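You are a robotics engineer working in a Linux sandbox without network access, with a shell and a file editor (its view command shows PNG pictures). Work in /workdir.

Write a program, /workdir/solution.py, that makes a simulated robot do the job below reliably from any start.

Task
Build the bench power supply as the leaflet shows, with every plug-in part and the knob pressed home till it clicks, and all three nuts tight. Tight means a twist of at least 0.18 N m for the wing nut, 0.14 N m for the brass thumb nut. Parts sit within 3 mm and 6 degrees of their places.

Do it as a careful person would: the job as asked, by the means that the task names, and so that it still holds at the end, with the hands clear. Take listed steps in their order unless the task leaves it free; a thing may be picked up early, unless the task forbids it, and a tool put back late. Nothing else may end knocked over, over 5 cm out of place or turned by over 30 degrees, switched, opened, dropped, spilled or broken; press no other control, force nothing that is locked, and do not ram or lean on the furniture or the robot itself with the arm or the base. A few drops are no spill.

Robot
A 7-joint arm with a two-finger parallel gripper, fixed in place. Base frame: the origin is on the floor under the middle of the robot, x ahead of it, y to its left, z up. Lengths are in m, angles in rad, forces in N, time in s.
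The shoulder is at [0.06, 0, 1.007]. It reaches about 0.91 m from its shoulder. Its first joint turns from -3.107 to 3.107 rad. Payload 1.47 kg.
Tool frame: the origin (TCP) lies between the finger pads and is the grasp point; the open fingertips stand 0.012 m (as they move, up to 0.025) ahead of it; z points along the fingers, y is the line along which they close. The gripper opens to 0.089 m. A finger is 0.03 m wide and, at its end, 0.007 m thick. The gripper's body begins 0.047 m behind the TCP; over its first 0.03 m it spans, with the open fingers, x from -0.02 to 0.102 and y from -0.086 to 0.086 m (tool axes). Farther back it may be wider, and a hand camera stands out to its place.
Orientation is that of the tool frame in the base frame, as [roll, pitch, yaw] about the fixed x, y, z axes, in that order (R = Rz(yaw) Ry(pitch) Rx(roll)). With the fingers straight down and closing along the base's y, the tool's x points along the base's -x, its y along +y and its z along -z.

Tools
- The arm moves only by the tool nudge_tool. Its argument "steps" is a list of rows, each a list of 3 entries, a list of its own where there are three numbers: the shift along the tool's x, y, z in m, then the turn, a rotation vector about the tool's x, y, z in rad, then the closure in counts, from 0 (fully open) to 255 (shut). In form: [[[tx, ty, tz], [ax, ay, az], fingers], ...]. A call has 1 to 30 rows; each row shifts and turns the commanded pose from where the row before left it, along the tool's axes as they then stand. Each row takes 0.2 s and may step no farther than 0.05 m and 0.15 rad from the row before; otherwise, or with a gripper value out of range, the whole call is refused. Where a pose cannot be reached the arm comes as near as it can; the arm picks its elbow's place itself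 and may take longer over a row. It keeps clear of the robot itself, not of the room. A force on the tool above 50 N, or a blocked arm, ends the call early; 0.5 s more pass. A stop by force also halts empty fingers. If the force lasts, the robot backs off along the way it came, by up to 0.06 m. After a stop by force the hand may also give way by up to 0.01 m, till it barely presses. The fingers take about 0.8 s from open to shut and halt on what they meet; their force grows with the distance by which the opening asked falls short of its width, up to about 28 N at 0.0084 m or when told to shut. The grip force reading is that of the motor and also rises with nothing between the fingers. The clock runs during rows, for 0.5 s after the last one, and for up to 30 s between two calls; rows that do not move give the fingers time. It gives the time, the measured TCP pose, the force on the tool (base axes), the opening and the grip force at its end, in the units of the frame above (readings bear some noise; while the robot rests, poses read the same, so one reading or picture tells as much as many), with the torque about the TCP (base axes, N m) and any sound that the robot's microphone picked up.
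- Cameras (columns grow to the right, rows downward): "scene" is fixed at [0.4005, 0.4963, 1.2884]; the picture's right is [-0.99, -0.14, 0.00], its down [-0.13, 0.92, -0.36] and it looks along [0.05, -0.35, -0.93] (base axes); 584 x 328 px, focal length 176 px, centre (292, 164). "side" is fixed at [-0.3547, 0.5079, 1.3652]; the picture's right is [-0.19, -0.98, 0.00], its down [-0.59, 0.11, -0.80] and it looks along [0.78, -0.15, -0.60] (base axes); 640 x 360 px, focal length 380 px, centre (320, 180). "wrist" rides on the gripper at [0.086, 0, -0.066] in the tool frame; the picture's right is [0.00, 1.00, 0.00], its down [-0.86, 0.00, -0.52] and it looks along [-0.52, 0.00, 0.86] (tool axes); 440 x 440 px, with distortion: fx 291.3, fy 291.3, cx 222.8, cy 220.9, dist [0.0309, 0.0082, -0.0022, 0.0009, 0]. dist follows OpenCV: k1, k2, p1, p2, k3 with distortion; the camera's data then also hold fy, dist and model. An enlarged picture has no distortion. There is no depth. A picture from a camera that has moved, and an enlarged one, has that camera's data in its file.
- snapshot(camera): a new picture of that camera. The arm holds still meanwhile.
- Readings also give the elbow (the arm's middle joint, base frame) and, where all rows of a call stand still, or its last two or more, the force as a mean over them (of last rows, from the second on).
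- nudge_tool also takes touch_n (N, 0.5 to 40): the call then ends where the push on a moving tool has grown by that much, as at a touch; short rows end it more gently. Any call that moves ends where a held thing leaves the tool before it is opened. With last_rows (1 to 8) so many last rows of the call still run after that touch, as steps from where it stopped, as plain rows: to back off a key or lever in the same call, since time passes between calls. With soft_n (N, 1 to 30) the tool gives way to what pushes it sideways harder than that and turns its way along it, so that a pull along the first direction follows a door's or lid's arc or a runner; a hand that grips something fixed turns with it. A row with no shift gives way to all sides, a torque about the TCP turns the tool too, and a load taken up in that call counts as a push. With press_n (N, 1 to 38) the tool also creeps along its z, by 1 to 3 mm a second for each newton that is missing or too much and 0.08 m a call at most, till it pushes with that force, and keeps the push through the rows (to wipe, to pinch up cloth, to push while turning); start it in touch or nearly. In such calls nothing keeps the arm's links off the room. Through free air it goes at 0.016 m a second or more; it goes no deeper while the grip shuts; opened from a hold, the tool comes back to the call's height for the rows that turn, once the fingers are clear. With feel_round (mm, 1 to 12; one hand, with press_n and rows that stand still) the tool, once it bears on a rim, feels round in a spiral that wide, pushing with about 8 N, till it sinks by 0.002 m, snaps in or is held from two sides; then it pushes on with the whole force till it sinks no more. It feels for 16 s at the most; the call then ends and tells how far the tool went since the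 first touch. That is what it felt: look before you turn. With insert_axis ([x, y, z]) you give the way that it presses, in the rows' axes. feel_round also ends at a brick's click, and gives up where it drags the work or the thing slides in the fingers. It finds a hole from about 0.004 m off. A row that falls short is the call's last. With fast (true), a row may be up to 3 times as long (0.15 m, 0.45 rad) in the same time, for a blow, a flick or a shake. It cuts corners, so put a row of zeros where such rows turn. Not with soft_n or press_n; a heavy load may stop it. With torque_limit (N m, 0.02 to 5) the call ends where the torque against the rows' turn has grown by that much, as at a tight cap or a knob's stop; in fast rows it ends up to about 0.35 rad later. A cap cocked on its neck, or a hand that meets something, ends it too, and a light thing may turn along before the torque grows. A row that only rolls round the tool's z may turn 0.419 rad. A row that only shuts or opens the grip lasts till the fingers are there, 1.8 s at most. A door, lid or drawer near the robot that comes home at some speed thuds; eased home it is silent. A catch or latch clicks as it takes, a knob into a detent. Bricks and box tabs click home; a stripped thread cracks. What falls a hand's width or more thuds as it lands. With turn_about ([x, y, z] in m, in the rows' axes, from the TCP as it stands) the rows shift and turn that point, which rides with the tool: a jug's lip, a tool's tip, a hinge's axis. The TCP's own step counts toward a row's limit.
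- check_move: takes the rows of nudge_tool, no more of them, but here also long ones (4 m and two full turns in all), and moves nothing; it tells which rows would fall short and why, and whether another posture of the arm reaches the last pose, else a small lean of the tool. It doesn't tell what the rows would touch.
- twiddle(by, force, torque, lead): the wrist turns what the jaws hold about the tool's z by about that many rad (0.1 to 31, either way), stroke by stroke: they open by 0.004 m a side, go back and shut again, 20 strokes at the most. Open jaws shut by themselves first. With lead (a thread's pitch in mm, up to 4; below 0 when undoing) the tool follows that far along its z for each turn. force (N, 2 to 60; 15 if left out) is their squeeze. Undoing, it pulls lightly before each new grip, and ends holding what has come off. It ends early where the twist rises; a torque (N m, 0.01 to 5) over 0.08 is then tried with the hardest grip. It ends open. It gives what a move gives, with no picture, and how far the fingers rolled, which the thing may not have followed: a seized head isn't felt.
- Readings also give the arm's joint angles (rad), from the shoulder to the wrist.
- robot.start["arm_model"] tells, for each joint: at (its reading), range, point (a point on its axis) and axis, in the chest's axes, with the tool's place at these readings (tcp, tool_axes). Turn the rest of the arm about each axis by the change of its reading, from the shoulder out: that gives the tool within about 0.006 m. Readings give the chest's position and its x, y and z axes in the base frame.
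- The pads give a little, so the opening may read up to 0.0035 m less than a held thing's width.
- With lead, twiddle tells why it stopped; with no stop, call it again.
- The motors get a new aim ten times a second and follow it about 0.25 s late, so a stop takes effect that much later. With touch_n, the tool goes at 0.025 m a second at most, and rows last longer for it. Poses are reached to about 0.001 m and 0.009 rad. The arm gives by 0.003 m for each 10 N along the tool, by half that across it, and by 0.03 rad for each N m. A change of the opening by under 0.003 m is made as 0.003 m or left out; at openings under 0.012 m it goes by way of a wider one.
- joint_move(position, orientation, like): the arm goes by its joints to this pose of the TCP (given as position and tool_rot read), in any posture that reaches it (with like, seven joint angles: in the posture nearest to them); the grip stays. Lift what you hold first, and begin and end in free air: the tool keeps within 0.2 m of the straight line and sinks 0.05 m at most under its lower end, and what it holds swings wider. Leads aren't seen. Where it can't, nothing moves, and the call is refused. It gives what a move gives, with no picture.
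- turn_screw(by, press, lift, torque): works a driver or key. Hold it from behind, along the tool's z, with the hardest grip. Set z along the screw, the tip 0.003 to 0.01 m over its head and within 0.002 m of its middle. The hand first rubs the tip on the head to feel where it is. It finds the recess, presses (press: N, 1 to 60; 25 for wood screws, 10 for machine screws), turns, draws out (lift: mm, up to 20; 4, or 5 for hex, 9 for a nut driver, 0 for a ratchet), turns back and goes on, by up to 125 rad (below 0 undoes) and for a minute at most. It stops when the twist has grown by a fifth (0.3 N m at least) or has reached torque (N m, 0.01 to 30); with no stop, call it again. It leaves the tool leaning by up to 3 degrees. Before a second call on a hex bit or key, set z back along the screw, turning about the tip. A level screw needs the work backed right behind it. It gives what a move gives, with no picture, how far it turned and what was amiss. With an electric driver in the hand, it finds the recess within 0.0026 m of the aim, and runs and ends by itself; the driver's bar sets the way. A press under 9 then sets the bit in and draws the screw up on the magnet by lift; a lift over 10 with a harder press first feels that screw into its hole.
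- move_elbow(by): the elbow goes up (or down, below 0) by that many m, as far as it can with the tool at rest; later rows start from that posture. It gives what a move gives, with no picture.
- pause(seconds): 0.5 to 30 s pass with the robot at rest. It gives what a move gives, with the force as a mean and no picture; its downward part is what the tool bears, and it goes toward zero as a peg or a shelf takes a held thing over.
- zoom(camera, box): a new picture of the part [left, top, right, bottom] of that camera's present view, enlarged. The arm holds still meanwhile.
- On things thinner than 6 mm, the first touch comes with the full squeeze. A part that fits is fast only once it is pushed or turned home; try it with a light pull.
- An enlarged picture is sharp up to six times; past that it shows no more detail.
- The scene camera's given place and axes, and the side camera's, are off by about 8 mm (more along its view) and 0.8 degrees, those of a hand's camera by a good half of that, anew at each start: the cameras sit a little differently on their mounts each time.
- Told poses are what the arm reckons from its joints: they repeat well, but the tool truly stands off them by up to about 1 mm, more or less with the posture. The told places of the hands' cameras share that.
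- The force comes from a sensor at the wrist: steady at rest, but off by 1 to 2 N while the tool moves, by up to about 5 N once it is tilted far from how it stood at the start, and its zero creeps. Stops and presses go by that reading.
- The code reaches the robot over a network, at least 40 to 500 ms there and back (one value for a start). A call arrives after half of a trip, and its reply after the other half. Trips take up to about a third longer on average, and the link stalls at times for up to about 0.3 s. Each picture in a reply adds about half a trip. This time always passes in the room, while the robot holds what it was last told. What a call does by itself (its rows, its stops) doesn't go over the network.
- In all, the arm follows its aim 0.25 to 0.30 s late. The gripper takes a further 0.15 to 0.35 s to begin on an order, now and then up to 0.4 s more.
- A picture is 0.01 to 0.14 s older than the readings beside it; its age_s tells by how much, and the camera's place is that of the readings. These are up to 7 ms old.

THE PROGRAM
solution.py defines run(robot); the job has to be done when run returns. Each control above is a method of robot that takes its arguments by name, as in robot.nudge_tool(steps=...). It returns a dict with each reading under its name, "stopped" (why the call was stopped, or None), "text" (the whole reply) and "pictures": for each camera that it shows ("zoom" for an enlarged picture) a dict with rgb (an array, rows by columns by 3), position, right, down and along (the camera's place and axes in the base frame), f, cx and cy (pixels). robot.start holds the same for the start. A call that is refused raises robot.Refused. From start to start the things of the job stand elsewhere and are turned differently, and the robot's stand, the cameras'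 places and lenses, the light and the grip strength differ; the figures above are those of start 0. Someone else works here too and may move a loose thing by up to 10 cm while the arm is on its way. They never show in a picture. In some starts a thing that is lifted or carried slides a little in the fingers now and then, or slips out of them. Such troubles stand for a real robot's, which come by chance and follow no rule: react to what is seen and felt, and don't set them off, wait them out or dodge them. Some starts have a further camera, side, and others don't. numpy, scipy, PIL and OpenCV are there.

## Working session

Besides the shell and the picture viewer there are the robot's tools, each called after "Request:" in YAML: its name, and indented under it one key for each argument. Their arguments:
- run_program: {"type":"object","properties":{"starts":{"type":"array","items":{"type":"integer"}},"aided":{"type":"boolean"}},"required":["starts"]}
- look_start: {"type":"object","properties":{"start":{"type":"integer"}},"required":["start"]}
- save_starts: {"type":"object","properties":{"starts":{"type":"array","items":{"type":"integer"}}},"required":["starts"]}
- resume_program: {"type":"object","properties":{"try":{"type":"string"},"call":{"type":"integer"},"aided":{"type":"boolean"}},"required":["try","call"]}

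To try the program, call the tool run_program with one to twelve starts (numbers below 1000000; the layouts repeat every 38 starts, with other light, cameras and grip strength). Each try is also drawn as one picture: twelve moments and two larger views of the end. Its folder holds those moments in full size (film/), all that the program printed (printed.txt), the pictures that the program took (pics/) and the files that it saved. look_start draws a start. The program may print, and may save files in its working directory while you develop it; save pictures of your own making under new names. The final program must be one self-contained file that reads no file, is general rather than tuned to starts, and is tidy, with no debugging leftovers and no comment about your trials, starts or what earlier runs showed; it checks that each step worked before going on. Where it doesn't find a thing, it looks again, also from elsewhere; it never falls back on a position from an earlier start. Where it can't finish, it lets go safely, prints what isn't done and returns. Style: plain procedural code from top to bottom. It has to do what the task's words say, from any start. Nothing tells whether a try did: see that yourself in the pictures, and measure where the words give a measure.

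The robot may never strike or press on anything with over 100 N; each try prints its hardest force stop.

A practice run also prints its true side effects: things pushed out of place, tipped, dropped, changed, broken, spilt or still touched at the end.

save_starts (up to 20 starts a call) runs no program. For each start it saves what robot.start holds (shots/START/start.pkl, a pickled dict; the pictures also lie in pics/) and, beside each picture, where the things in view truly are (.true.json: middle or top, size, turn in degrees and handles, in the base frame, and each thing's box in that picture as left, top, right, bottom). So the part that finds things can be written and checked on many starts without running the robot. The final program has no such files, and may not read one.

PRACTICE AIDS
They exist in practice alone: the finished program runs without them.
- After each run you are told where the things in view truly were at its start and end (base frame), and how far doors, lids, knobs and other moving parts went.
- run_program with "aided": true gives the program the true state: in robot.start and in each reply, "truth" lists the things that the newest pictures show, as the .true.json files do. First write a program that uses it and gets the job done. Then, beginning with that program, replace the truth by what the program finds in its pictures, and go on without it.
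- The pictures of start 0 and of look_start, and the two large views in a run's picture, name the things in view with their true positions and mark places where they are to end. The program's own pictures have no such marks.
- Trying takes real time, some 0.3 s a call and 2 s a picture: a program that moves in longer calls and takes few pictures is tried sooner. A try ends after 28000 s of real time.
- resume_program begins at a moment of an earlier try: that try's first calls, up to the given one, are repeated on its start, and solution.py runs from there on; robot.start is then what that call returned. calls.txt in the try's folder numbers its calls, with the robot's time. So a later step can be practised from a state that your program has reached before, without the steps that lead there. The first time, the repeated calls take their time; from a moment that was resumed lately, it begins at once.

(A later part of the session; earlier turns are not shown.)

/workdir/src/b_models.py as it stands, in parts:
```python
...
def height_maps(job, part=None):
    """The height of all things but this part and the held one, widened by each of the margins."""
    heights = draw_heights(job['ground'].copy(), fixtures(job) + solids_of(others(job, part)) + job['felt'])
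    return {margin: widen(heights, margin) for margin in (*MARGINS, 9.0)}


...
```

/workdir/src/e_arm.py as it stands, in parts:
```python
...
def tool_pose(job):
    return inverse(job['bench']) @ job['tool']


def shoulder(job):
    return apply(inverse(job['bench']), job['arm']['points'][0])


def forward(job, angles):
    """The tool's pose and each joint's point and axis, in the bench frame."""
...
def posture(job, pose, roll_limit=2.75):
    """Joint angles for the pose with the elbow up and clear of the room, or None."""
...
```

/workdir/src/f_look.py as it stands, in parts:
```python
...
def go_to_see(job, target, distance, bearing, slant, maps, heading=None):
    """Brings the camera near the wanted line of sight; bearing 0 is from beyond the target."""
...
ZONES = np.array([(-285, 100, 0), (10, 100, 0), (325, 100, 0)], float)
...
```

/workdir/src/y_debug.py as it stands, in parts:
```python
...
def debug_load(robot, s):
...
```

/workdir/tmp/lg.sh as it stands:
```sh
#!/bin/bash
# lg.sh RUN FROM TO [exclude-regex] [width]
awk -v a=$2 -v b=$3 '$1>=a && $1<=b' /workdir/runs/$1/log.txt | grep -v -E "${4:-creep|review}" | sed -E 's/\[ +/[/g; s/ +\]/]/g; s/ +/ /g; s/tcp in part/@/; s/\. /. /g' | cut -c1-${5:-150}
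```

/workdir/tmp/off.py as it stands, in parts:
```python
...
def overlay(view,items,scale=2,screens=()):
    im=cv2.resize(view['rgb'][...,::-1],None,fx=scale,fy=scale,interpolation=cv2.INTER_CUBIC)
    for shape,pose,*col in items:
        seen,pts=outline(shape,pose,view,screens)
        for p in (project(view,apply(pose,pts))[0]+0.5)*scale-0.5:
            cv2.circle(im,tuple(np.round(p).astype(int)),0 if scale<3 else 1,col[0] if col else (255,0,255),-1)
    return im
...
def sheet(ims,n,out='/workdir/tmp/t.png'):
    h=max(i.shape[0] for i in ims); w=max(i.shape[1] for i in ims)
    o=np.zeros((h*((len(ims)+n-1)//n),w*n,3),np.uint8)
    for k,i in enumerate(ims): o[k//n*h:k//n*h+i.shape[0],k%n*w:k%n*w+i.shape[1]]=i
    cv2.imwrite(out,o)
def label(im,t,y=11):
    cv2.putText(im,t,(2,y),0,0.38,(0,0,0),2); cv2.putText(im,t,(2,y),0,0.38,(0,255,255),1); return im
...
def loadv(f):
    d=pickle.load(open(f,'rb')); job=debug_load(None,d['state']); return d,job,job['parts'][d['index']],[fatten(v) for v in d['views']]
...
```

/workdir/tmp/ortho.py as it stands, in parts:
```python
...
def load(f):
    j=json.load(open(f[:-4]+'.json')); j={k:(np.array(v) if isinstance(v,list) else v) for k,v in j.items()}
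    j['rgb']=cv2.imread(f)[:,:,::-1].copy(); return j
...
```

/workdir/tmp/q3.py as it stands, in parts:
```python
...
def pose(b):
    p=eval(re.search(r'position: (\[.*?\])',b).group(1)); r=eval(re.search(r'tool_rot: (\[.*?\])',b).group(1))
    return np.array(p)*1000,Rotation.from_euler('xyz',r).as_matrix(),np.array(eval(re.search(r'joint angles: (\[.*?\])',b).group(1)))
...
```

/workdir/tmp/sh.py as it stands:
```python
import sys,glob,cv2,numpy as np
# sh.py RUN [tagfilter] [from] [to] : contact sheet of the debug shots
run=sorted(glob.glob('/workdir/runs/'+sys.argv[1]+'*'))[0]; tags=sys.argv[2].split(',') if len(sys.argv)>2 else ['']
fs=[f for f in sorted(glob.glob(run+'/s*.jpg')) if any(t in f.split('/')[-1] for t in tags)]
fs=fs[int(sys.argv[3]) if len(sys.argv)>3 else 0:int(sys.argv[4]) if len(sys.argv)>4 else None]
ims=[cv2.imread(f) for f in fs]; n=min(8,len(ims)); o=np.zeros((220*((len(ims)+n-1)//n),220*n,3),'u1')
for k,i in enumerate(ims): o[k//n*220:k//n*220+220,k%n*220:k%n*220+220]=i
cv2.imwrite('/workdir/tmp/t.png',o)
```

```bash
cd /workdir && grep -n "SETBACK\|CHECKPOINT" runs/024_start4/log.txt | grep -v "CHECKPOINT setback" | cut -c1-150; echo; tail -12 runs/024_start2/log.txt | cut -c1-170; cat runs/024_start0/printed.txt | tail -5
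```

```text
24:  50 CHECKPOINT survey clock 63 cpu 86 real 168
46:  82 SETBACK spacer the spacer is not seen on its seat
52: 110 SETBACK spacer no way to the pose: it found no way there; nothing moved
58: 136 SETBACK spacer no way to the pose: it found no way there; nothing moved
64: 162 SETBACK spacer no way to the pose: it found no way there; nothing moved
70: 188 SETBACK spacer no way to the pose: it found no way there; nothing moved
76: 214 SETBACK spacer no way to the pose: it found no way there; nothing moved
82: 240 SETBACK spacer no way to the pose: it found no way there; nothing moved
88: 266 SETBACK spacer no way to the pose: it found no way there; nothing moved
111: 298 SETBACK spacer the spacer is not seen on its seat
117: 326 SETBACK spacer no way to the pose: it found no way there; nothing moved
123: 352 SETBACK spacer no way to the pose: it found no way there; nothing moved
129: 378 SETBACK spacer no way to the pose: it found no way there; nothing moved
135: 404 SETBACK spacer no way to the pose: it found no way there; nothing moved
141: 430 SETBACK spacer no way to the pose: it found no way there; nothing moved
147: 456 SETBACK spacer no way to the pose: it found no way there; nothing moved
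153: 482 SETBACK spacer no way to the pose: it found no way there; nothing moved
172: 506 CHECKPOINT meter panel clock 664 cpu 235 real 842
199: 545 SETBACK thumb nut the fingers closed to 18 mm on the thumb nut
223: 583 SETBACK thumb nut the fingers closed to 18 mm on the thumb nut
242: 612 SETBACK thumb nut the fingers closed to 18 mm on the thumb nut
258: 633 SETBACK thumb nut the fingers closed to 0 mm on the thumb nut
278: 660 SETBACK thumb nut the fingers closed to 0 mm on the thumb nut
281: 661 SETBACK thumb nut the hand is held back
297: 681 SETBACK thumb nut the fingers closed to 18 mm on the thumb nut
312: 702 SETBACK thumb nut the fingers closed to 18 mm on the thumb nut
323: 718 SETBACK thumb nut the thumb nut slipped out of the fingers
328: 742 SETBACK thumb nut no way to the pose: it found no way there; nothing moved
332: 763 SETBACK thumb nut no way to the pose: it found no way there; nothing moved
336: 784 SETBACK thumb nut no way to the pose: it found no way there; nothing moved
340: 805 SETBACK thumb nut no way to the pose: it found no way there; nothing moved
344: 826 SETBACK thumb nut no way to the pose: it found no way there; nothing moved
348: 847 SETBACK thumb nut no way to the pose: it found no way there; nothing moved
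352: 868 SETBACK thumb nut no way to the pose: it found no way there; nothing moved
372: 893 CHECKPOINT knob clock 1425 cpu 494 real 1771
374: 895 CHECKPOINT end clock 1428 cpu 494 real 1773

 355   review regulator card c0.35 e0.77  [345.02 130.24  31.1 ] up [0. 0. 1.] [-0.1  -0.29  0.  ] [-0. -0.  0.]
 355   review orange relay c0.59 e0.81  [331.32  71.22  10.29] up [ 1. -0.  0.] [-0.17 -0.16 -0.21] [0.   0.   0.17]
 355   review white relay c0.83 e0.81  [288.21 196.18  10.43] up [1. 0. 0.] [-0.11 -0.1  -0.07] [-0.   -0.    0.09]
 355   review purple relay c0.67 e0.72  [200.49 250.89  10.75] up [ 1. -0.  0.] [-0.06 -0.02  0.25] [-0.    0.01 -0.01]
 355   review yellow fuse c0.83 e0.76  [-246.28  119.73    4.9 ] up [0. 1. 0.] [-0.02 -0.32 -0.2 ] [-0.    0.   -0.05]
 355   review red fuse c0.75 e0.76  [-191.98  183.71    5.02] up [-0.02  1.    0.04] [ 0.17 -0.41 -0.09] [-0.   -0.    0.19]
 355   review spacer c0.34 e0.61  [ 82.44 282.87  16.36] up [-0.  1. -0.] [62.46 -0.66  2.64] [-0.    0.    0.01]
 355   review meter panel c0.60 e0.77 LEAN [ 0.54 -0.14 17.76] up [-0.    0.02  1.  ] [-0.12  0.15  5.04] [ 0.63  0.06 -0.17]
 355   review thumb nut c0.38 e0.69  [156.54 -26.73   6.47] up [ 0. -0.  1.] [ 0.03 -0.02 -0.08] [-0.    0.    5.15]
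 355   review thumb nut c0.69 e0.60  [421.07  -6.55  -4.45] up [ 0. -0.  1.] [-0.14 -0.44 -0.  ] [  0.     0.   -16.69]
 355   review knob c0.73 e0.73  [-243.91   67.73    8.27] up [-0.  0.  1.] [-0.07 -0.34 -0.25] [ 0.   -0.   -0.92]
 355  move spacer shift 0.48 28h 27h w 35 drop 5.5 [42. 42.] tcp in part [-19.42  17.35  17.5 ] to [-166.78   18.98    6.96]
Skipped: the spacer could not be fitted
thumb nut: the thumb nut is not where it was seen
thumb nut: the thumb nut is not where it was seen
thumb nut: the thumb nut does not sit in the fingers as it should
Not done: rubber pad, transformer, clamp disc, wing nut, capacitor, capacitor, rectifier, terminal block, regulator card, orange relay, white relay, purple relay, yellow fuse, red fuse, spacer, spacer
```

```bash
cd /workdir && tmp/lg.sh 024_start4 506 720 'review|creep' 170 | head -90; grep -n "^10[7-9] \|^110 " -A1 runs/024_start4/calls_full.txt | cut -c1-420
```

```text
 506 seat meter panel c0.11 e0.92 [0.49 100.61 54.64] up [0. -0. 1.] [-0.04 0.69 0.34] [-0.2 -0.09 -0.07]
 506 rise 0.04
 506 CHECKPOINT meter panel clock 664 cpu 235 real 842
 506 move thumb nut mount 0.09 0 0 w 20 drop 0.0 [27. 27.] @ [1.55 -5.8 26.75] to [-74.47 100.09 57.93]
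 512 close thumb nut c0.66 e0.83 [204.48 -61.2 -4.48] up [-0. 0. 1.] [0.29 -1.09 -0.03] [-0. 0. 33.49]
 512 move thumb nut mount 0.08 0 0 w 20 drop 0.0 [27. 27.] @ [-3. -5.2 26.75] to [-74.47 100.09 57.93]
 517 grip 20 19.2 28.0 [0.1, 0.0, 0.1] short -0.44 False
 518 ref thumb nut c0.00 e0.84 [204.14 -61.32 -4.56] up [-0. 0. 1.] [0.2 -0.06 0.21] [-0. 0. 0.]
 526 held thumb nut c0.00 e0.90 [-74.28 101.15 76.14] up [-0. -0. 1.] [-0.05 0.1 -0.06] [0. -0. 0.]
 527 local [-0.16 -0.12 -0.2] [0. -0. -0.09] 414 470
 533 press 9 {'feel_round': 2.0} [-74.22 99.45 56.13] aim [-0.51 0.68 0.] [-3.3, 7.0, 6.9] [0.05, 0.08, 0.05] 0.0177 ['the tool went since the first touch: [0.0, -0.0001,
 534 ease [-74.14 99.42 56.12] aim [-0.41 0.58 0.] [-1.5, 6.9, 4.1] [0.22, 0.01, 0.09] 0.0177 []
 534 in 0 0.89 drop 0.0 [0.41 -0.58]
 535 pull (3.002074720952919, True)
 535 pulled [-74.13 99.44 56.11] aim [-0.51 0.58 0.] [0.2, 0.4, 0.6] [0.0, 0.05, 0.03] 0.0177 ['stopped in row 2: the force on the tool changed by as much a']
 536 back [-74.13 99.44 56.11] aim [-0.51 0.58 -0.] [0.5, 0.0, 0.4] [0.0, 0.08, 0.04] 0.0177 ['stopped in row 1: the force on the tool changed by as much a']
 542 local [0.29 -0.3 0.03] [0.01 -0.01 0.04] 594 682
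 545 SETBACK thumb nut the fingers closed to 18 mm on the thumb nut
 545 CHECKPOINT setback clock 752 cpu 240 real 964
 559 seat thumb nut c0.17 e0.57 [-74.23 100.06 64.57] up [-0. 0. 1.] [0.24 -0.03 0.44] [0.01 0.08 4.89]
 559 rise 6.14
 559 search thumb nut c0.19 e0.64 LEAN [-74.09 100.05 64.53] up [0.07 0.02 1.]
 559 search thumb nut c0.20 e0.39 LEAN [-74.76 101.31 63.71] up [-0.01 0.92 -0.4]
 563 local [0.7 -0.08 0.02] [-0. -0. 0.12] 530 614
 567 turn 2.9 [-74.13 100.23 90.69] aim [0.27 -0.21 0.1] [-0.8, -0.1, 2.8] [0.03, 0.05, 0.06] 0.0187 []
 570 turn 2.9 [-74.33 100.63 89.89] aim [0.47 -0.61 0.9] [0.3, -0.6, 0.1] [0.04, 0.02, 0.05] 0.0187 []
 571 turn 8.9 [-74.23 100.53 88.99] aim [0.37 -0.51 1.8] [-1.0, -0.5, 2.9] [0.04, 0.05, 0.06] 0.0185 []
 574 turn 8.9 [-74.13 99.73 87.49] aim [0.27 0.29 3.3] [0.4, -0.6, -0.1] [0.05, 0.03, 0.04] 0.0185 []
 575 turn 15.0 [-73.83 99.83 86.79] aim [-0.03 0.19 0.8] [-2.5, -1.5, 3.5] [-0.02, 0.07, 0.05] 0.0185 []
 576 turn 15.4 [-74.03 99.73 86.79] aim [0.17 0.29 0.8] [-1.1, -0.4, 2.8] [0.03, 0.06, 0.05] 0.0185 []
 579 turn 15.4 [-74.23 100.23 85.79] aim [0.37 -0.21 1.8] [-0.1, 0.3, -0.2] [0.05, 0.03, 0.05] 0.0185 []
 580 turn 21.4 [-74.13 100.33 84.99] aim [0.27 -0.31 0.8] [0.6, -0.2, 0.1] [0.09, 0.06, 0.02] 0.0179 []
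 583 SETBACK thumb nut the fingers closed to 18 mm on the thumb nut
 583 CHECKPOINT setback clock 850 cpu 265 real 1085
 597 seat thumb nut c0.17 e0.52 [-74.44 100.18 61.15] up [-0. -0. 1.] [0.03 0.08 0.22] [-0.06 0.06 3.47]
 597 rise 2.72
 597 search thumb nut c0.18 e0.58 LEAN [-74.94 100.31 59.63] up [-0.2 0.06 0.98]
 597 search thumb nut c0.16 e0.55 LEAN [-73.69 100.47 59.75] up [0.21 0.02 0.98]
 601 local [0.06 0.05 0.19] [-0. -0. 0.02] 517 568
 605 turn 2.9 [-74.26 100.3 87.29] aim [-0.14 -0.08 0.25] [0.7, -0.7, 0.3] [0.02, 0.01, 0.02] 0.0185 []
 608 turn 2.9 [-74.36 100.3 86.99] aim [-0.04 -0.08 0.55] [0.2, -0.9, 0.0] [0.01, 0.02, 0.03] 0.0185 []
 609 turn 8.9 [-74.66 100.5 86.19] aim [0.26 -0.28 1.35] [-0.7, -0.6, 2.9] [0.06, 0.06, 0.06] 0.0179 []
 612 SETBACK thumb nut the fingers closed to 18 mm on the thumb nut
 612 CHECKPOINT setback clock 925 cpu 291 real 1180
 626 seat thumb nut c0.15 e0.58 [-74.37 100.31 61.32] up [-0.01 -0. 1.] [0.1 0.22 0.39] [-0.1 0.32 4.58]
 626 rise 2.89
 626 search thumb nut c0.13 e0.51 [-74.66 100.27 58.64] up [0. -0. 1.]
 626 search thumb nut c0.15 e0.50 [-74.65 100.22 58.64] up [0. -0. 1.]
 630 local [0.06 0.16 0.03] [-0. -0. -0.] 532 596
 633 SETBACK thumb nut the fingers closed to 0 mm on the thumb nut
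 633 CHECKPOINT setback clock 982 cpu 323 real 1247
 646 seat thumb nut c0.21 e0.57 [-74.49 100.2 62.11] up [-0. -0. 1.] [-0.02 0.11 0.38] [-0.03 0.23 -3.57]
 646 rise 3.68
 646 search thumb nut c0.18 e0.57 LEAN [-74.22 100.17 59.58] up [0.2 0.01 0.98]
 646 search thumb nut c0.19 e0.56 LEAN [-74.2 100.2 59.61] up [0.2 -0.02 0.98]
 650 local [-0.04 -0.05 0.17] [-0. -0. 0.] 534 596
 654 turn 2.7 [-74.26 101.54 91.99] aim [0. 0. 0.] [0.2, -0.3, -0.1] [0.05, 0.04, 0.04] 0.0 ['stopped in row 2: the held thing left the tool; the commande']
 655 turn 2.7 [-74.16 101.84 92.19] aim [-0.1 -0.3 -0.2] [0.0, -0.4, -0.1] [0.06, 0.01, 0.04] 0.0 []
 656 turn 2.7 [-74.16 101.84 92.19] aim [-0.1 -0.3 -0.2] [0.1, -0.2, -0.2] [0.03, 0.03, 0.04] 0.0 []
 657 turn 5.3 [-73.96 101.84 89.99] aim [-0.3 -0.3 0.8] [-0.9, -1.1, 2.7] [0.02, 0.04, 0.06] 0.0 []
 660 SETBACK thumb nut the fingers closed to 0 mm on the thumb nut
 660 CHECKPOINT setback clock 1049 cpu 365 real 1347
 661 SETBACK thumb nut the hand is held back
 661 CHECKPOINT setback clock 1050 cpu 365 real 1350
 674 seat thumb nut c0.19 e0.58 [-74.5 100.29 61.24] up [-0. -0. 1.] [-0.03 0.2 0.31] [-0.07 0.25 -3.99]
 674 rise 2.81
 674 search thumb nut c0.14 e0.58 LEAN [-74.71 98.43 60.08] up [0.09 -0.3 0.95]
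 674 search thumb nut c0.18 e0.54 LEAN [-75.25 100.34 59.3] up [-0.16 0.03 0.99]
 678 local [0.15 0.24 0.18] [-0. -0. 0.] 549 596
 681 SETBACK thumb nut the fingers closed to 18 mm on the thumb nut
 681 CHECKPOINT setback clock 1101 cpu 393 real 1412
 695 seat thumb nut c0.18 e0.56 [-74.54 100.05 60.93] up [-0. 0. 1.] [-0.07 -0.04 0.4] [0.01 0.1 -5.01]
 695 rise 2.5
 695 search thumb nut c0.16 e0.57 LEAN [-75.53 100.15 58.91] up [-0.07 0. 1.]
 695 search thumb nut c0.16 e0.56 LEAN [-74.33 99.69 58.96] up [0.07 -0.04 1.]
 699 local [-0.2 -0.05 0.11] [-0. -0. -0.] 542 600
 702 SETBACK thumb nut the fingers closed to 18 mm on the thumb nut
 702 CHECKPOINT setback clock 1145 cpu 413 real 1461
 704 move thumb nut mount 0.04 0 0 w 20 drop 0.0 [27. 27.] @ [-0. 0. 26.75] to [75.53 99.75 57.97]
 710 close thumb nut c0.59 e0.81 [357.52 -14.82 6.52] up [-0. -0. 1.] [0.03 -0.18 -0.03] [0. -0. -3.96]
 710 move thumb nut mount 0.04 0 0 w 20 drop 0.0 [27. 27.] @ [0. 0. 26.75] to [75.53 99.75 57.97]
 715 grip 20 18.700000000000003 28.2 [-0.1, -0.3, 0.1] short -0.2 False
 716 ref thumb nut c0.00 e0.83 [358.47 -14.64 6.22] up [0. -0. 1.] [0.31 -0.16 0.31] [-0. -0. -0.]
 718 SETBACK thumb nut the thumb nut slipped out of the fingers
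 718 CHECKPOINT setback clock 1174 cpu 417 real 1486
213:107 zoom {'camera': 'wrist', 'box': [60, 16, 242, 198]} 
214-    2.44 times; it has an f, cx and cy of its own
215:108 zoom {'camera': 'wrist', 'box': [210, 164, 354, 308]} 
216-    3.06 times; it has an f, cx and cy of its own
217:109 zoom {'camera': 'wrist', 'box': [200, 13, 388, 201]} 
218-    2.37 times; it has an f, cx and cy of its own
```

```bash
cd /workdir && tmp/lg.sh 024_start4 528 533 'review' 170; tmp/lg.sh 024_start4 628 661 'review|search' 170 | grep creep; for n in 532 533 631 632 633 651 652 653 654 717 718; do grep "^$n " -A1 runs/024_start4/calls_full.txt | tr '\n' ' ' | sed -E 's/joint angles.*chest axes: \[\[[^a-z]*//; s/clock: [0-9.]+//' | cut -c1-400; echo; done; python tmp/sh.py 024_start4 "held local seat ref" 2>&1 | tail -1
```

```text
 529 creep 6.55 [0.61 1.32 -0.76] [-0.13 0.02 0.15] [0.2, 0.0, -0.2] None
 530 creep 4.5 [0.61 -0.48 0.29] [-0.13 0.02 0.15] [0.2, 0.0, -0.2] None
 531 creep -2.5 [0.31 -0.58 4.69] [-0.13 0.02 0.15] [0.3, 0.2, 0.3] stopped in row 3: the for
 532 creep -2.5 [0.31 -0.58 4.69] [-0.03 -0.03 0.15] [-0.1, -0.1, 1.2] stopped in row 5: the for
 533 press 9 {'feel_round': 2.0} [-74.22 99.45 56.13] aim [-0.51 0.68 0.] [-3.3, 7.0, 6.9] [0.05, 0.08, 0.05] 0.0177 ['the tool went since the first touch: [0.0, -0.0001,
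 631 creep 4 [-0.58 0.08 0.24] [-0.04 0.12 0.06] [-0.1, -0.2, -0.2] None
 632 creep 0 [-0.58 0.38 0.94] [-0.04 0.12 0.06] [0.1, -0.1, -0.1] None
 634 creep 0 [-0. 0.2 0.03] [0. 0. 0.] [0.1, -0.4, -0.4] None
 651 creep 4 [-0.16 0.06 0.21] [-0.25 -0.12 0.01] [0.0, -0.1, -0.1] None
 652 creep 0 [-0.05 0.76 0.11] [-0.2 -0.13 0.01] [-0.1, -0.4, 0.2] None
 661 creep 0 [0.3 -0. -4.92] [0. 0. -0.06] [0.1, -0.4, 0.0] stopped in row 3: the hel
532 nudge_tool {'steps': 5, 'touch_n': 8.0}       | position: [0.4329, 0.0078, 0.8353] | tool_rot: [-3.141, -0.002, 2.618] | ft_force: [-0.1, -0.1, 1.2] | wrist_torque: [0.04, 0.05, 0.04] | finger_gap: 0.0187 | grip_force: 28.0 | stopped in row 5: the force on the tool changed by as much as was asked; the commanded pose now lies on the row's line, as far along as the tool got 

533 nudge_tool {'steps': 6, 'press_n': 9, 'insert_axis': [-0.0017187789303236452, 3.4409143964864595e-05, 0.9999985223064083], 'feel_round': 2.0}       | position: [0.4328, 0.0076, 0.834] | tool_rot: [3.136, -0.002, 2.627] | ft_force: [-3.3, 7.0, 6.9] | mean force: [-1.33, 0.59, 7.73] | wrist_torque: [0.05, 0.08, 0.05] | finger_gap: 0.0177 | grip_force: 28.0 | 

631 nudge_tool {'steps': 5, 'touch_n': 3.0}       | position: [0.4386, 0.0051, 0.8433] | tool_rot: [-3.134, 0.002, 0.08] | ft_force: [-0.1, -0.2, -0.2] | wrist_torque: [0.04, -0.01, 0.05] | finger_gap: 0.0268 | grip_force: 0.0 | 

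632 nudge_tool {'steps': 4, 'touch_n': 3.0}       | position: [0.4389, 0.0051, 0.84] | tool_rot: [-3.134, 0.002, 0.08] | ft_force: [0.1, -0.1, -0.1] | wrist_torque: [0.02, 0.02, 0.05] | finger_gap: 0.0268 | grip_force: 0.0 | 

633 nudge_tool {'steps': 2}       | position: [0.4387, 0.005, 0.8418] | tool_rot: [-3.134, 0.002, 0.08] | ft_force: [-0.3, -0.4, 0.4] | mean force: [-0.24, -0.7, 1.45] | wrist_torque: [0.04, 0.02, 0.04] | finger_gap: 0.0 | grip_force: 22.0 | stopped in row 2: the held thing left the tool; the commanded pose is now the measured one 

651 nudge_tool {'steps': 5, 'touch_n': 3.0}       | position: [0.4383, 0.0049, 0.8442] | tool_rot: [-3.14, 0.005, -0.063] | ft_force: [0.0, -0.1, -0.1] | wrist_torque: [0.01, 0.02, 0.04] | finger_gap: 0.0268 | grip_force: 0.0 | 

652 nudge_tool {'steps': 5, 'touch_n': 3.0}       | position: [0.439, 0.0048, 0.8401] | tool_rot: [-3.14, 0.004, -0.063] | ft_force: [-0.1, -0.4, 0.2] | wrist_torque: [0.05, 0.01, 0.05] | finger_gap: 0.0268 | grip_force: 0.1 | 

653 nudge_tool {'steps': 2}       | position: [0.4389, 0.0047, 0.8404] | tool_rot: [-3.14, 0.004, -0.063] | ft_force: [-0.3, -0.7, 0.9] | mean force: [-0.19, -0.6, 0.44] | wrist_torque: [0.0, 0.0, 0.03] | finger_gap: 0.0187 | grip_force: 27.9 | 

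654 nudge_tool {'steps': 7, 'press_n': 2, 'torque_limit': 0.11}       | position: [0.4396, 0.0046, 0.8435] | tool_rot: [-3.14, 0.0, -0.178] | ft_force: [0.2, -0.3, -0.1] | wrist_torque: [0.05, 0.04, 0.04] | finger_gap: 0.0 | grip_force: 22.5 | stopped in row 2: the held thing left the tool; the commanded pose is now the measured one 

717 nudge_tool {'steps': 6, 'touch_n': 10.0}       | position: [0.3242, -0.428, 0.7925] | tool_rot: [3.141, -0.002, -0.221] | ft_force: [0.1, -0.6, -0.2] | wrist_torque: [0.08, 0.04, 0.03] | finger_gap: 0.0 | grip_force: 22.0 | stopped in row 6: the held thing left the tool; the commanded pose is now the measured one 

718 nudge_tool {'steps': 2}       | position: [0.3242, -0.428, 0.7925] | tool_rot: [3.141, 0.0, -0.221] | ft_force: [0.0, -0.7, -0.3] | mean force: [0.02, -0.61, -0.21] | wrist_torque: [0.09, 0.03, 0.04] | finger_gap: 0.0268 | grip_force: 0.1 | 

ZeroDivisionError: integer division or modulo by zero
```

```bash
cd /workdir && cat tmp/sh.py; cat tmp/off.py; ls runs/024_start4/film runs/024_start4/pics | head -40
```

```text
import sys,glob,cv2,numpy as np
# sh.py RUN [tagfilter] [from] [to] : contact sheet of the debug shots
run=sorted(glob.glob('/workdir/runs/'+sys.argv[1]+'*'))[0]; tags=sys.argv[2].split(',') if len(sys.argv)>2 else ['']
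fs=[f for f in sorted(glob.glob(run+'/s*.jpg')) if any(t in f.split('/')[-1] for t in tags)]
fs=fs[int(sys.argv[3]) if len(sys.argv)>3 else 0:int(sys.argv[4]) if len(sys.argv)>4 else None]
ims=[cv2.imread(f) for f in fs]; n=min(8,len(ims)); o=np.zeros((220*((len(ims)+n-1)//n),220*n,3),'u1')
for k,i in enumerate(ims): o[k//n*220:k//n*220+220,k%n*220:k%n*220+220]=i
cv2.imwrite('/workdir/tmp/t.png',o)
# offline helpers
import sys,pickle,glob,json,time,os,numpy as np,cv2
sys.path.insert(0,'/workdir')
import solution as S
from solution import *
np.set_printoptions(suppress=True,precision=2,linewidth=170)
class R: pass
def fatten(v):
    v=dict(v); t=v['rgb'].astype('f4'); v['tone']=cv2.GaussianBlur(t,(0,0),0.7); v['smooth']=cv2.GaussianBlur(t,(0,0),1.6); return v
def mkjob(s):
    r=R(); r.start=pickle.load(open(f'/workdir/shots/{s%38 if s%38<20 else 0}/start.pkl','rb')); return new_job(r)
def overlay(view,items,scale=2,screens=()):
    im=cv2.resize(view['rgb'][...,::-1],None,fx=scale,fy=scale,interpolation=cv2.INTER_CUBIC)
    for shape,pose,*col in items:
        seen,pts=outline(shape,pose,view,screens)
        for p in (project(view,apply(pose,pts))[0]+0.5)*scale-0.5:
            cv2.circle(im,tuple(np.round(p).astype(int)),0 if scale<3 else 1,col[0] if col else (255,0,255),-1)
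    return im
def crop(view,shape,pose,size=150,r=None):
    c,d=project(view,apply(pose,shape['middle'])); h=(r or shape['radius']*1.35)*view['f']/d; k=size/2/h
    M=np.array([[k,0,size/2-k*c[0]],[0,k,size/2-k*c[1]]])
    im=cv2.warpAffine(np.ascontiguousarray(view['rgb'][...,::-1]),M,(size,size),flags=cv2.INTER_CUBIC)
    seen,pts=outline(shape,pose,view)
    for p in project(view,apply(pose,pts))[0]*k+M[:,2]:
        cv2.circle(im,tuple(np.round(p).astype(int)),0,(255,0,255) if shape.get('colour') not in('purple','red') else (0,255,0),-1)
    return im
def sheet(ims,n,out='/workdir/tmp/t.png'):
    h=max(i.shape[0] for i in ims); w=max(i.shape[1] for i in ims)
    o=np.zeros((h*((len(ims)+n-1)//n),w*n,3),np.uint8)
    for k,i in enumerate(ims): o[k//n*h:k//n*h+i.shape[0],k%n*w:k%n*w+i.shape[1]]=i
    cv2.imwrite(out,o)
def label(im,t,y=11):
    cv2.putText(im,t,(2,y),0,0.38,(0,0,0),2); cv2.putText(im,t,(2,y),0,0.38,(0,255,255),1); return im
def picview(job,path,gap=89,dist=300.):
    d=json.load(open(path[:-4]+'.json')); d['rgb']=cv2.imread(path)[...,::-1].copy()
    axes=Rotation.from_matrix(np.array([d['right'],d['down'],d['along']]).T).as_matrix()
    tool=frame(np.array(d['position'])*1000,axes)@inverse(frame((85.7,0.9,-67.3),LENS[:3,:3]))
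    job['reply']=dict(position=tool[:3,3]/1000,tool_rot=Rotation.from_matrix(tool[:3,:3]).as_euler('xyz'),finger_gap=gap/1000)
    return make_view(job,d,dist)
def loadv(f):
    d=pickle.load(open(f,'rb')); job=debug_load(None,d['state']); return d,job,job['parts'][d['index']],[fatten(v) for v in d['views']]
def old(v):
    R=np.array(v['R']); R=R if R[2,2]<0 and abs(np.linalg.det(R)-1)<.01 else R
    return fatten(dict(rgb=v['rgb'],f=v['f'],centre=np.array([v['cx'],v['cy']])-0.5,camera=frame(v['c'],R),screens=[],range=200.))
runs/024_start4/film:
00_0s.png
01_42s.png
02_104s.png
03_150s.png
04_211s.png
05_305s.png
06_430s.png
07_619s.png
08_893s.png
09_1047s.png
10_1227s.png
11_1428s.png

runs/024_start4/pics:
000_scene.json
000_scene.png
000_side.json
000_side.png
000_wrist.json
000_wrist.png
004_zoom.json
004_zoom.png
006_zoom.json
006_zoom.png
009_zoom.json
009_zoom.png
010_zoom.json
010_zoom.png
013_zoom.json
013_zoom.png
015_zoom.json
015_zoom.png
017_zoom.json
017_zoom.png
020_zoom.json
020_zoom.png
023_zoom.json
023_zoom.png
025_zoom.json
```

```bash
cd /workdir && python tmp/sh.py 024_start4 "held,local,seat,ref,close" 14 60; ls runs/024_start4/pics/7[0-2]*png
```

```text
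runs/024_start4/pics/700_zoom.png
runs/024_start4/pics/717_zoom.png
runs/024_start4/pics/718_zoom.png
runs/024_start4/pics/719_zoom.png
runs/024_start4/pics/720_zoom.png
runs/024_start4/pics/722_zoom.png
runs/024_start4/pics/723_zoom.png
runs/024_start4/pics/724_zoom.png
runs/024_start4/pics/725_zoom.png
runs/024_start4/pics/729_zoom.png
```

View /workdir/tmp/t.png

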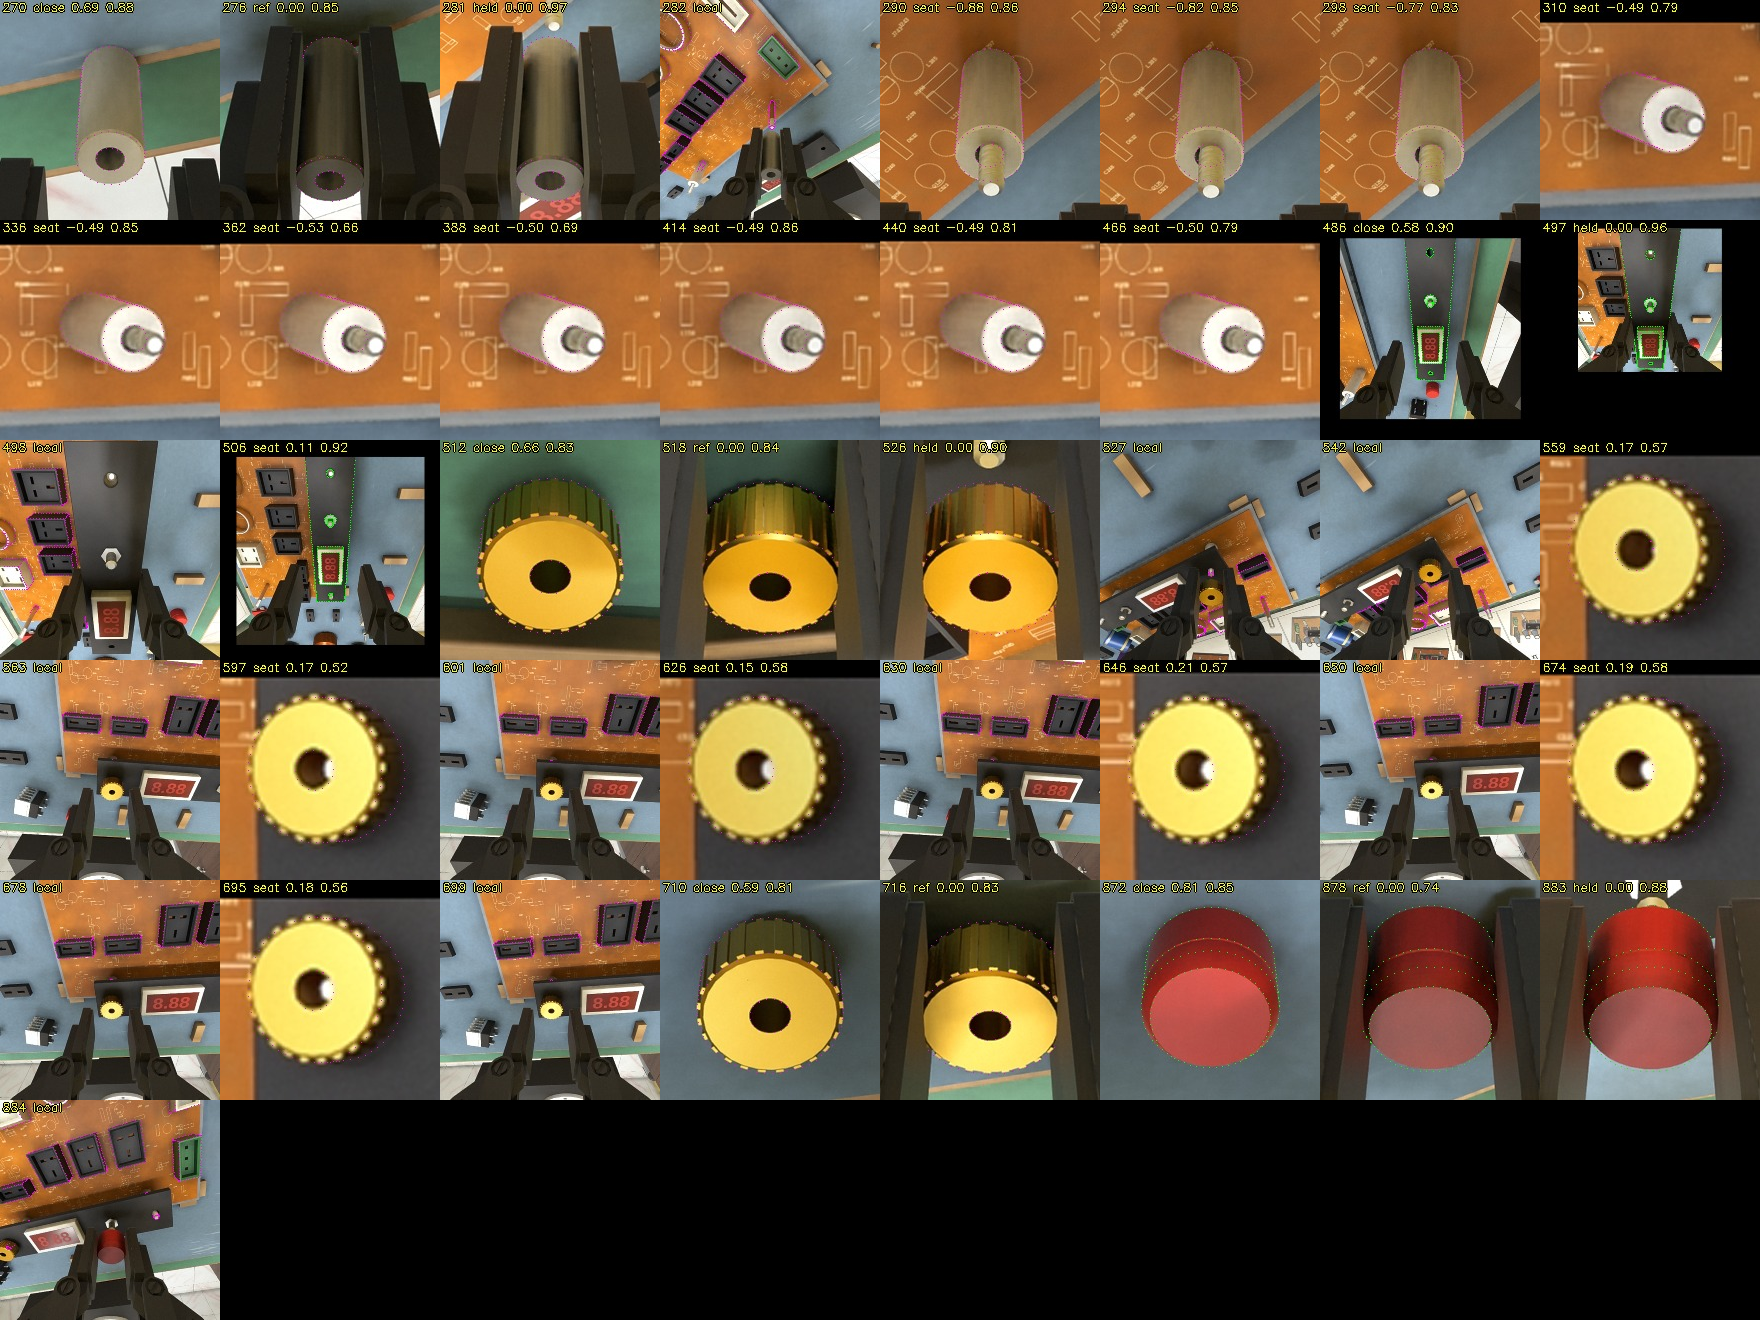

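```bash
cd /workdir && ls runs/024_start0/v*.pkl | tr '\n' ' ' | sed 's/runs\/024_start0\///g'; cat > tmp/t1.py <<'E'
from off import *
ims=[]
for f in ['v0690_close','v0736_close','v0784_close','v0790_ref','v0838_close','v0844_ref']:
    g=glob.glob('/workdir/runs/024_start0/'+f+'*')
    if not g: continue
    d,job,part,vs=loadv(g[0])
    for v in vs:
        ims.append(label(cv2.resize(overlay(v,[(part['shape'],d['found']['pose'])],1),(330,330)),f))
sheet(ims,5)
E
cd tmp && python t1.py; cat dims2.py
```

```text
v0050_close.pkl v0056_ref.pkl v0061_held.pkl v0070_seat.pkl v0074_seat.pkl v0078_seat.pkl v0090_search.pkl v0090_seat.pkl v0120_search.pkl v0120_seat.pkl v0150_search.pkl v0150_seat.pkl v0180_search.pkl v0180_seat.pkl v0190_search.pkl v0190_seat.pkl v0220_search.pkl v0220_seat.pkl v0250_search.pkl v0250_seat.pkl v0254_close.pkl v0266_search.pkl v0296_search.pkl v0326_search.pkl v0330_close.pkl v0342_search.pkl v0372_search.pkl v0402_search.pkl v0406_close.pkl v0418_search.pkl v0448_search.pkl v0452_close.pkl v0464_search.pkl v0494_search.pkl v0524_search.pkl v0528_close.pkl v0540_search.pkl v0570_search.pkl v0600_search.pkl v0604_close.pkl v0610_close.pkl v0616_ref.pkl v0621_held.pkl v0630_seat.pkl v0634_seat.pkl v0638_seat.pkl v0650_search.pkl v0650_seat.pkl v0654_close.pkl v0659_close.pkl v0664_close.pkl v0670_SLID.pkl v0675_held.pkl v0684_seat.pkl v0690_close.pkl v0702_search.pkl v0732_search.pkl v0736_close.pkl v0748_search.pkl v0778_search.pkl v0784_close.pkl v0790_ref.pkl v0804_search.pkl v0834_search.pkl v0838_close.pkl v0844_ref.pkl v0850_held.pkl v0860_close.pkl v0866_ref.pkl v0872_held.pkl v0938_seat.pkl v0944_close.pkl v0950_ref.pkl v0955_held.pkl v1062_seat.pkl v1068_close.pkl v1074_ref.pkl v1080_held.pkl from off import *
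def fit_dims(build, x0, cases, names=None, rounds=4, damp=1.0):
    """cases: list of (views, pose). build(x)->solids"""
    x=np.array(x0,float); poses=[p for v,p in cases]
    for r in range(rounds):
        sh=make_shape(build(x),1.0); reach=(1.0,0.7,0.5,0.4,0.4,0.4)[r]
        poses=[fit_edges(sh,p,V,(1.2,0.8,0.5) if r==0 else (reach,reach)) for (V,_),p in zip(cases,poses)]
        M=[[m for m in (match_edges(sh,p,v,reach,v['screens']) for v in V) if m] for (V,_),p in zip(cases,poses)]
        # derivative of edge points wrt dims: nearest sample in perturbed shape
        from scipy.spatial import cKDTree
        D=[]
        for i in range(len(x)):
            y=x.copy(); y[i]+=0.02; e=edge_samples(build(y),1.0); t=cKDTree(np.c_[e[:,:3],e[:,3:12]*3]); d,j=t.query(np.c_[sh['edges'][:,:3],sh['edges'][:,3:12]*3])
            dd=(e[j,:3]-sh['edges'][:,:3]); dd-=sh['edges'][:,3:6]*np.sum(dd*sh['edges'][:,3:6],1)[:,None]; D.append(np.where(np.linalg.norm(dd,axis=1)[:,None]<0.05,dd,0)/0.02)
        D=np.array(D); n=len(x)
        def err(z):
            return np.concatenate([misfit(dict(m,points=m['points']+np.tensordot(z[:n],D[:,m['seen']],1)),p@twist(z[n+6*k:n+6*k+6])) for k,(ms,p) in enumerate(zip(M,poses)) for m in ms])
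        w=np.concatenate([m['strength']*m['length'] for ms in M for m in ms])
        s=solve(err,w,n+6*len(cases),reach,lambda z:np.r_[z[:n]*damp,z[n:]*0.3])
        x+=s[:n]; poses=[p@twist(s[n+6*k:n+6*k+6]) for k,p in enumerate(poses)]
        sh=make_shape(build(x),1.0)
        print(np.round(x,2),[round(np.divide(*edge_support(sh,p,V)),2) for (V,_),p in zip(cases,poses)])
    return x,poses,sh
```

View /workdir/tmp/t.png

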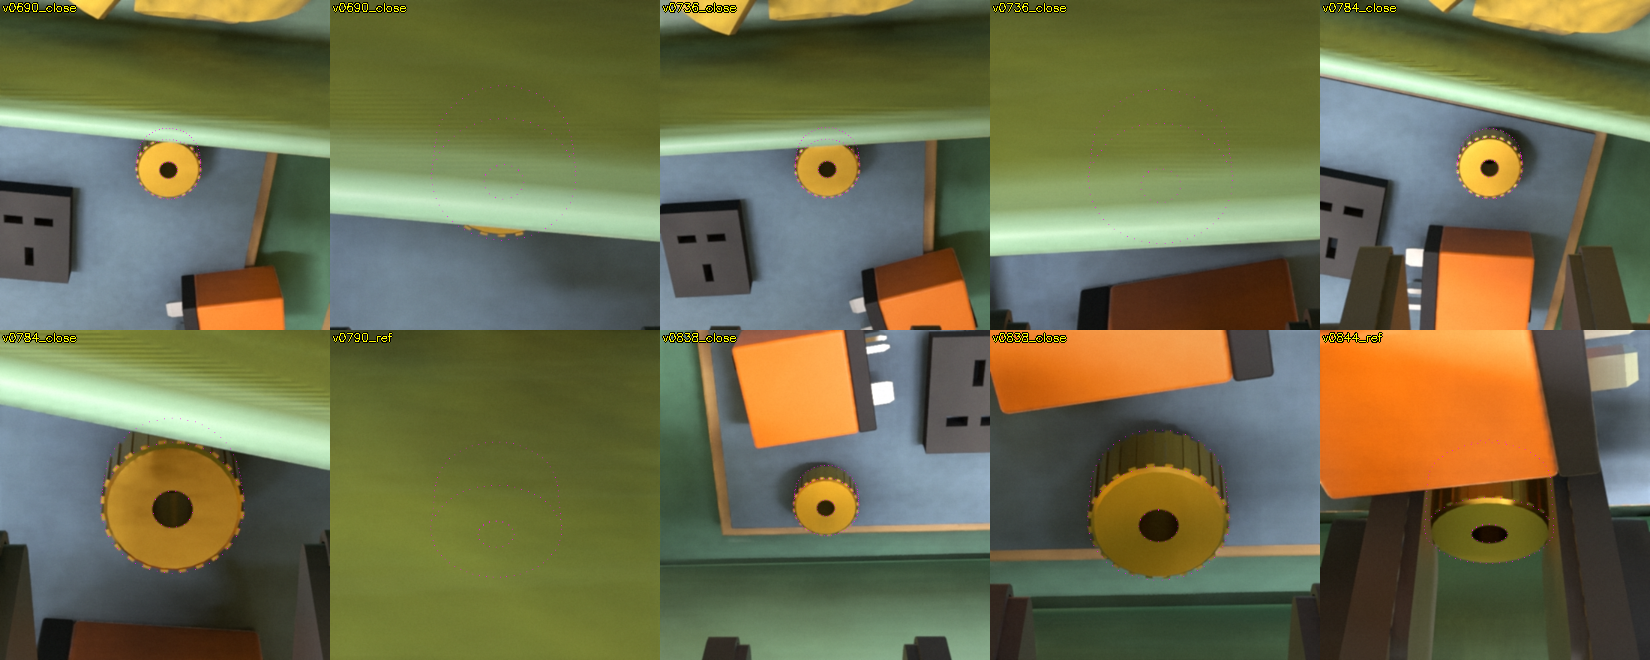

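```bash
cd /workdir && grep "^\(9[0-9]\|10[0-9]\|11[0-3]\) " -A1 runs/024_start4/calls_full.txt | grep -v zoom | grep -v "times; it" | grep -v "^--" | sed -E 's/ft_force.*joint angles/ja/; s/elbow.*//' | cut -c1-260 | tail -14; cat > tmp/t1.py <<'E'
from off import *
job=debug_load(None,pickle.load(open('/workdir/runs/024_start4/c0110.pkl','rb')))
print(job['reply']['joint angles'],tool_pose(job)[:3,3],shoulder(job), job['arm']['range'])
def go(job,pose,maps):
    a=posture(job,pose,2.95); now=np.array(job['reply']['joint angles']); print('goal',pose[:3,3],a)
    arc=np.array([forward(job, now + (a - now) * s)[0] for s in np.linspace(0, 1, 9)]); print(arc[:,:3,3])
S.go=go
for z in ZONES[1:]:
  for b in (0,180): go_to_see(job,z,420,b,17,height_maps(job),heading=(0,1,0))
E
cd tmp; python t1.py
```

```text
90 joint_move {'position': [0.38356309600559624, 0.10026101492158856, 1.0623084577422208], 'like': [0.5782985396788882, -0.6869329740782256, 0.004841003298027814, 2.4688799908622006, -0.4889613403891505, 1.1989520481102216, 0.6632831278376523], 'orientation': 
    clock: 158.6 | position: [0.3831, 0.1007, 1.0629] | tool_rot: [2.82, -0.384, 0.124] | ja: [0.586, -0.684, 0.003, 2.466, -0.49, 1.206, 0.67] | 
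95 joint_move {'position': [0.4688303600642804, 0.2648075861163148, 1.075975821714668], 'like': [0.671520132014784, -3.987254679383573e-05, -0.0007010029921472245, 1.7450604911784697, -0.21032597463356495, 1.3780868903164585, 0.6976613964257563], 'orientation'
    clock: 170.6 | position: [0.4691, 0.2636, 1.0758] | tool_rot: [2.988, -0.15, 0.024] | ja: [0.618, -0.005, 0.056, 1.754, -0.216, 1.37, 0.702] | 
100 joint_move {'position': [0.30355259031463755, 0.17083753211373653, 1.0490362746853314], 'like': [0.863829010276987, -1.1618506983288248, 0.0012372645373925281, 2.842164446784189, -0.49172898574695467, 0.9629208174604937, 1.095864717998304], 'orientation': 
    clock: 175.4 | position: [0.3044, 0.1709, 1.0491] | tool_rot: [-2.951, -0.649, -0.115] | ja: [0.838, -1.159, 0.019, 2.845, -0.464, 0.949, 1.077] | 
105 joint_move {'position': [0.4799389048198657, -0.09981571152242179, 1.0777015842259716], 'like': [-0.28331223206654904, -0.23475007266972836, 0.0005144760529009761, 1.9934394427431237, 0.0962827396895576, 1.2938700222449135, -0.3024322099518302], 'orientati
    clock: 180.0 | position: [0.4803, -0.1002, 1.0782] | tool_rot: [-3.081, -0.112, -0.009] | ja: [-0.286, -0.236, 0.005, 1.995, 0.094, 1.293, -0.298] | 
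111 joint_move {'position': [0.3858516180859276, -0.0898520845730178, 1.0625937535925547], 'like': [-0.545640559241221, -0.69318077617653, -0.004734307564823329, 2.472074818192032, 0.48125211740292606, 1.1934956156828884, -0.6318263909227686], 'orientation': [
    clock: 184.0 | position: [0.3856, -0.0898, 1.063] | tool_rot: [-2.822, -0.382, -0.122] | ja: [-0.552, -0.698, 0.002, 2.477, 0.485, 1.192, -0.634] | 
[-0.286, -0.236, 0.005, 1.995, 0.094, 1.293, -0.298] [ 30.69 142.07 326.86] [ -70.23 -278.47  254.9 ] [[-3.05  3.05]
 [-2.02  2.06]
 [-3.05  3.05]
 [-0.05  3.16]
 [-3.05  3.05]
 [-1.66  3.11]
 [-3.05  3.05]]
goal [ 30.68 141.7  326.22] [-0.28 -0.23  0.    1.99  0.1   1.29 -0.3 ]
[[ 30.32 141.47 326.05]
 [ 30.37 141.5  326.07]
 [ 30.41 141.52 326.09]
 [ 30.46 141.54 326.1 ]
 [ 30.5  141.57 326.12]
 [ 30.55 141.59 326.14]
 [ 30.59 141.61 326.16]
 [ 30.64 141.64 326.18]
 [ 30.68 141.66 326.19]]
goal [ -8.75 -44.29 295.66] [-0.48 -1.58  0.01  2.97  0.29  1.11 -0.55]
[[ 30.32 141.47 326.05]
 [ 25.45 107.72 342.77]
 [ 19.41  74.95 352.43]
 [ 12.7   44.37 355.39]
 [  5.93  17.06 352.21]
 [ -0.27  -6.07 343.65]
 [ -5.21 -24.3  330.63]
 [ -8.24 -37.12 314.24]
 [ -8.73 -44.24 295.64]]
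goal [395.99 113.32 321.51] [-0.99  0.59  0.    0.93  0.29  1.69 -0.94]
[[ 30.32 141.47 326.05]
 [ 70.79 157.09 335.36]
 [114.36 168.27 341.72]
 [160.4  174.34 345.15]
 [208.1  174.7  345.71]
 [256.53 168.94 343.49]
 [304.68 156.79 338.6 ]
 [351.49 138.18 331.19]
 [395.88 113.23 321.42]]
goal [258.67 -18.17 300.37] [-1.06 -0.54 -0.01  2.49  0.61  0.8  -1.49]
[[ 30.32 141.47 326.05]
 [ 59.09 132.39 322.25]
 [ 88.41 120.96 318.97]
 [118.15 106.78 316.05]
 [148.03  89.43 313.32]
 [177.65  68.53 310.58]
 [206.43  43.74 307.64]
 [233.71  14.86 304.3 ]
 [258.67 -18.17 300.37]]
```

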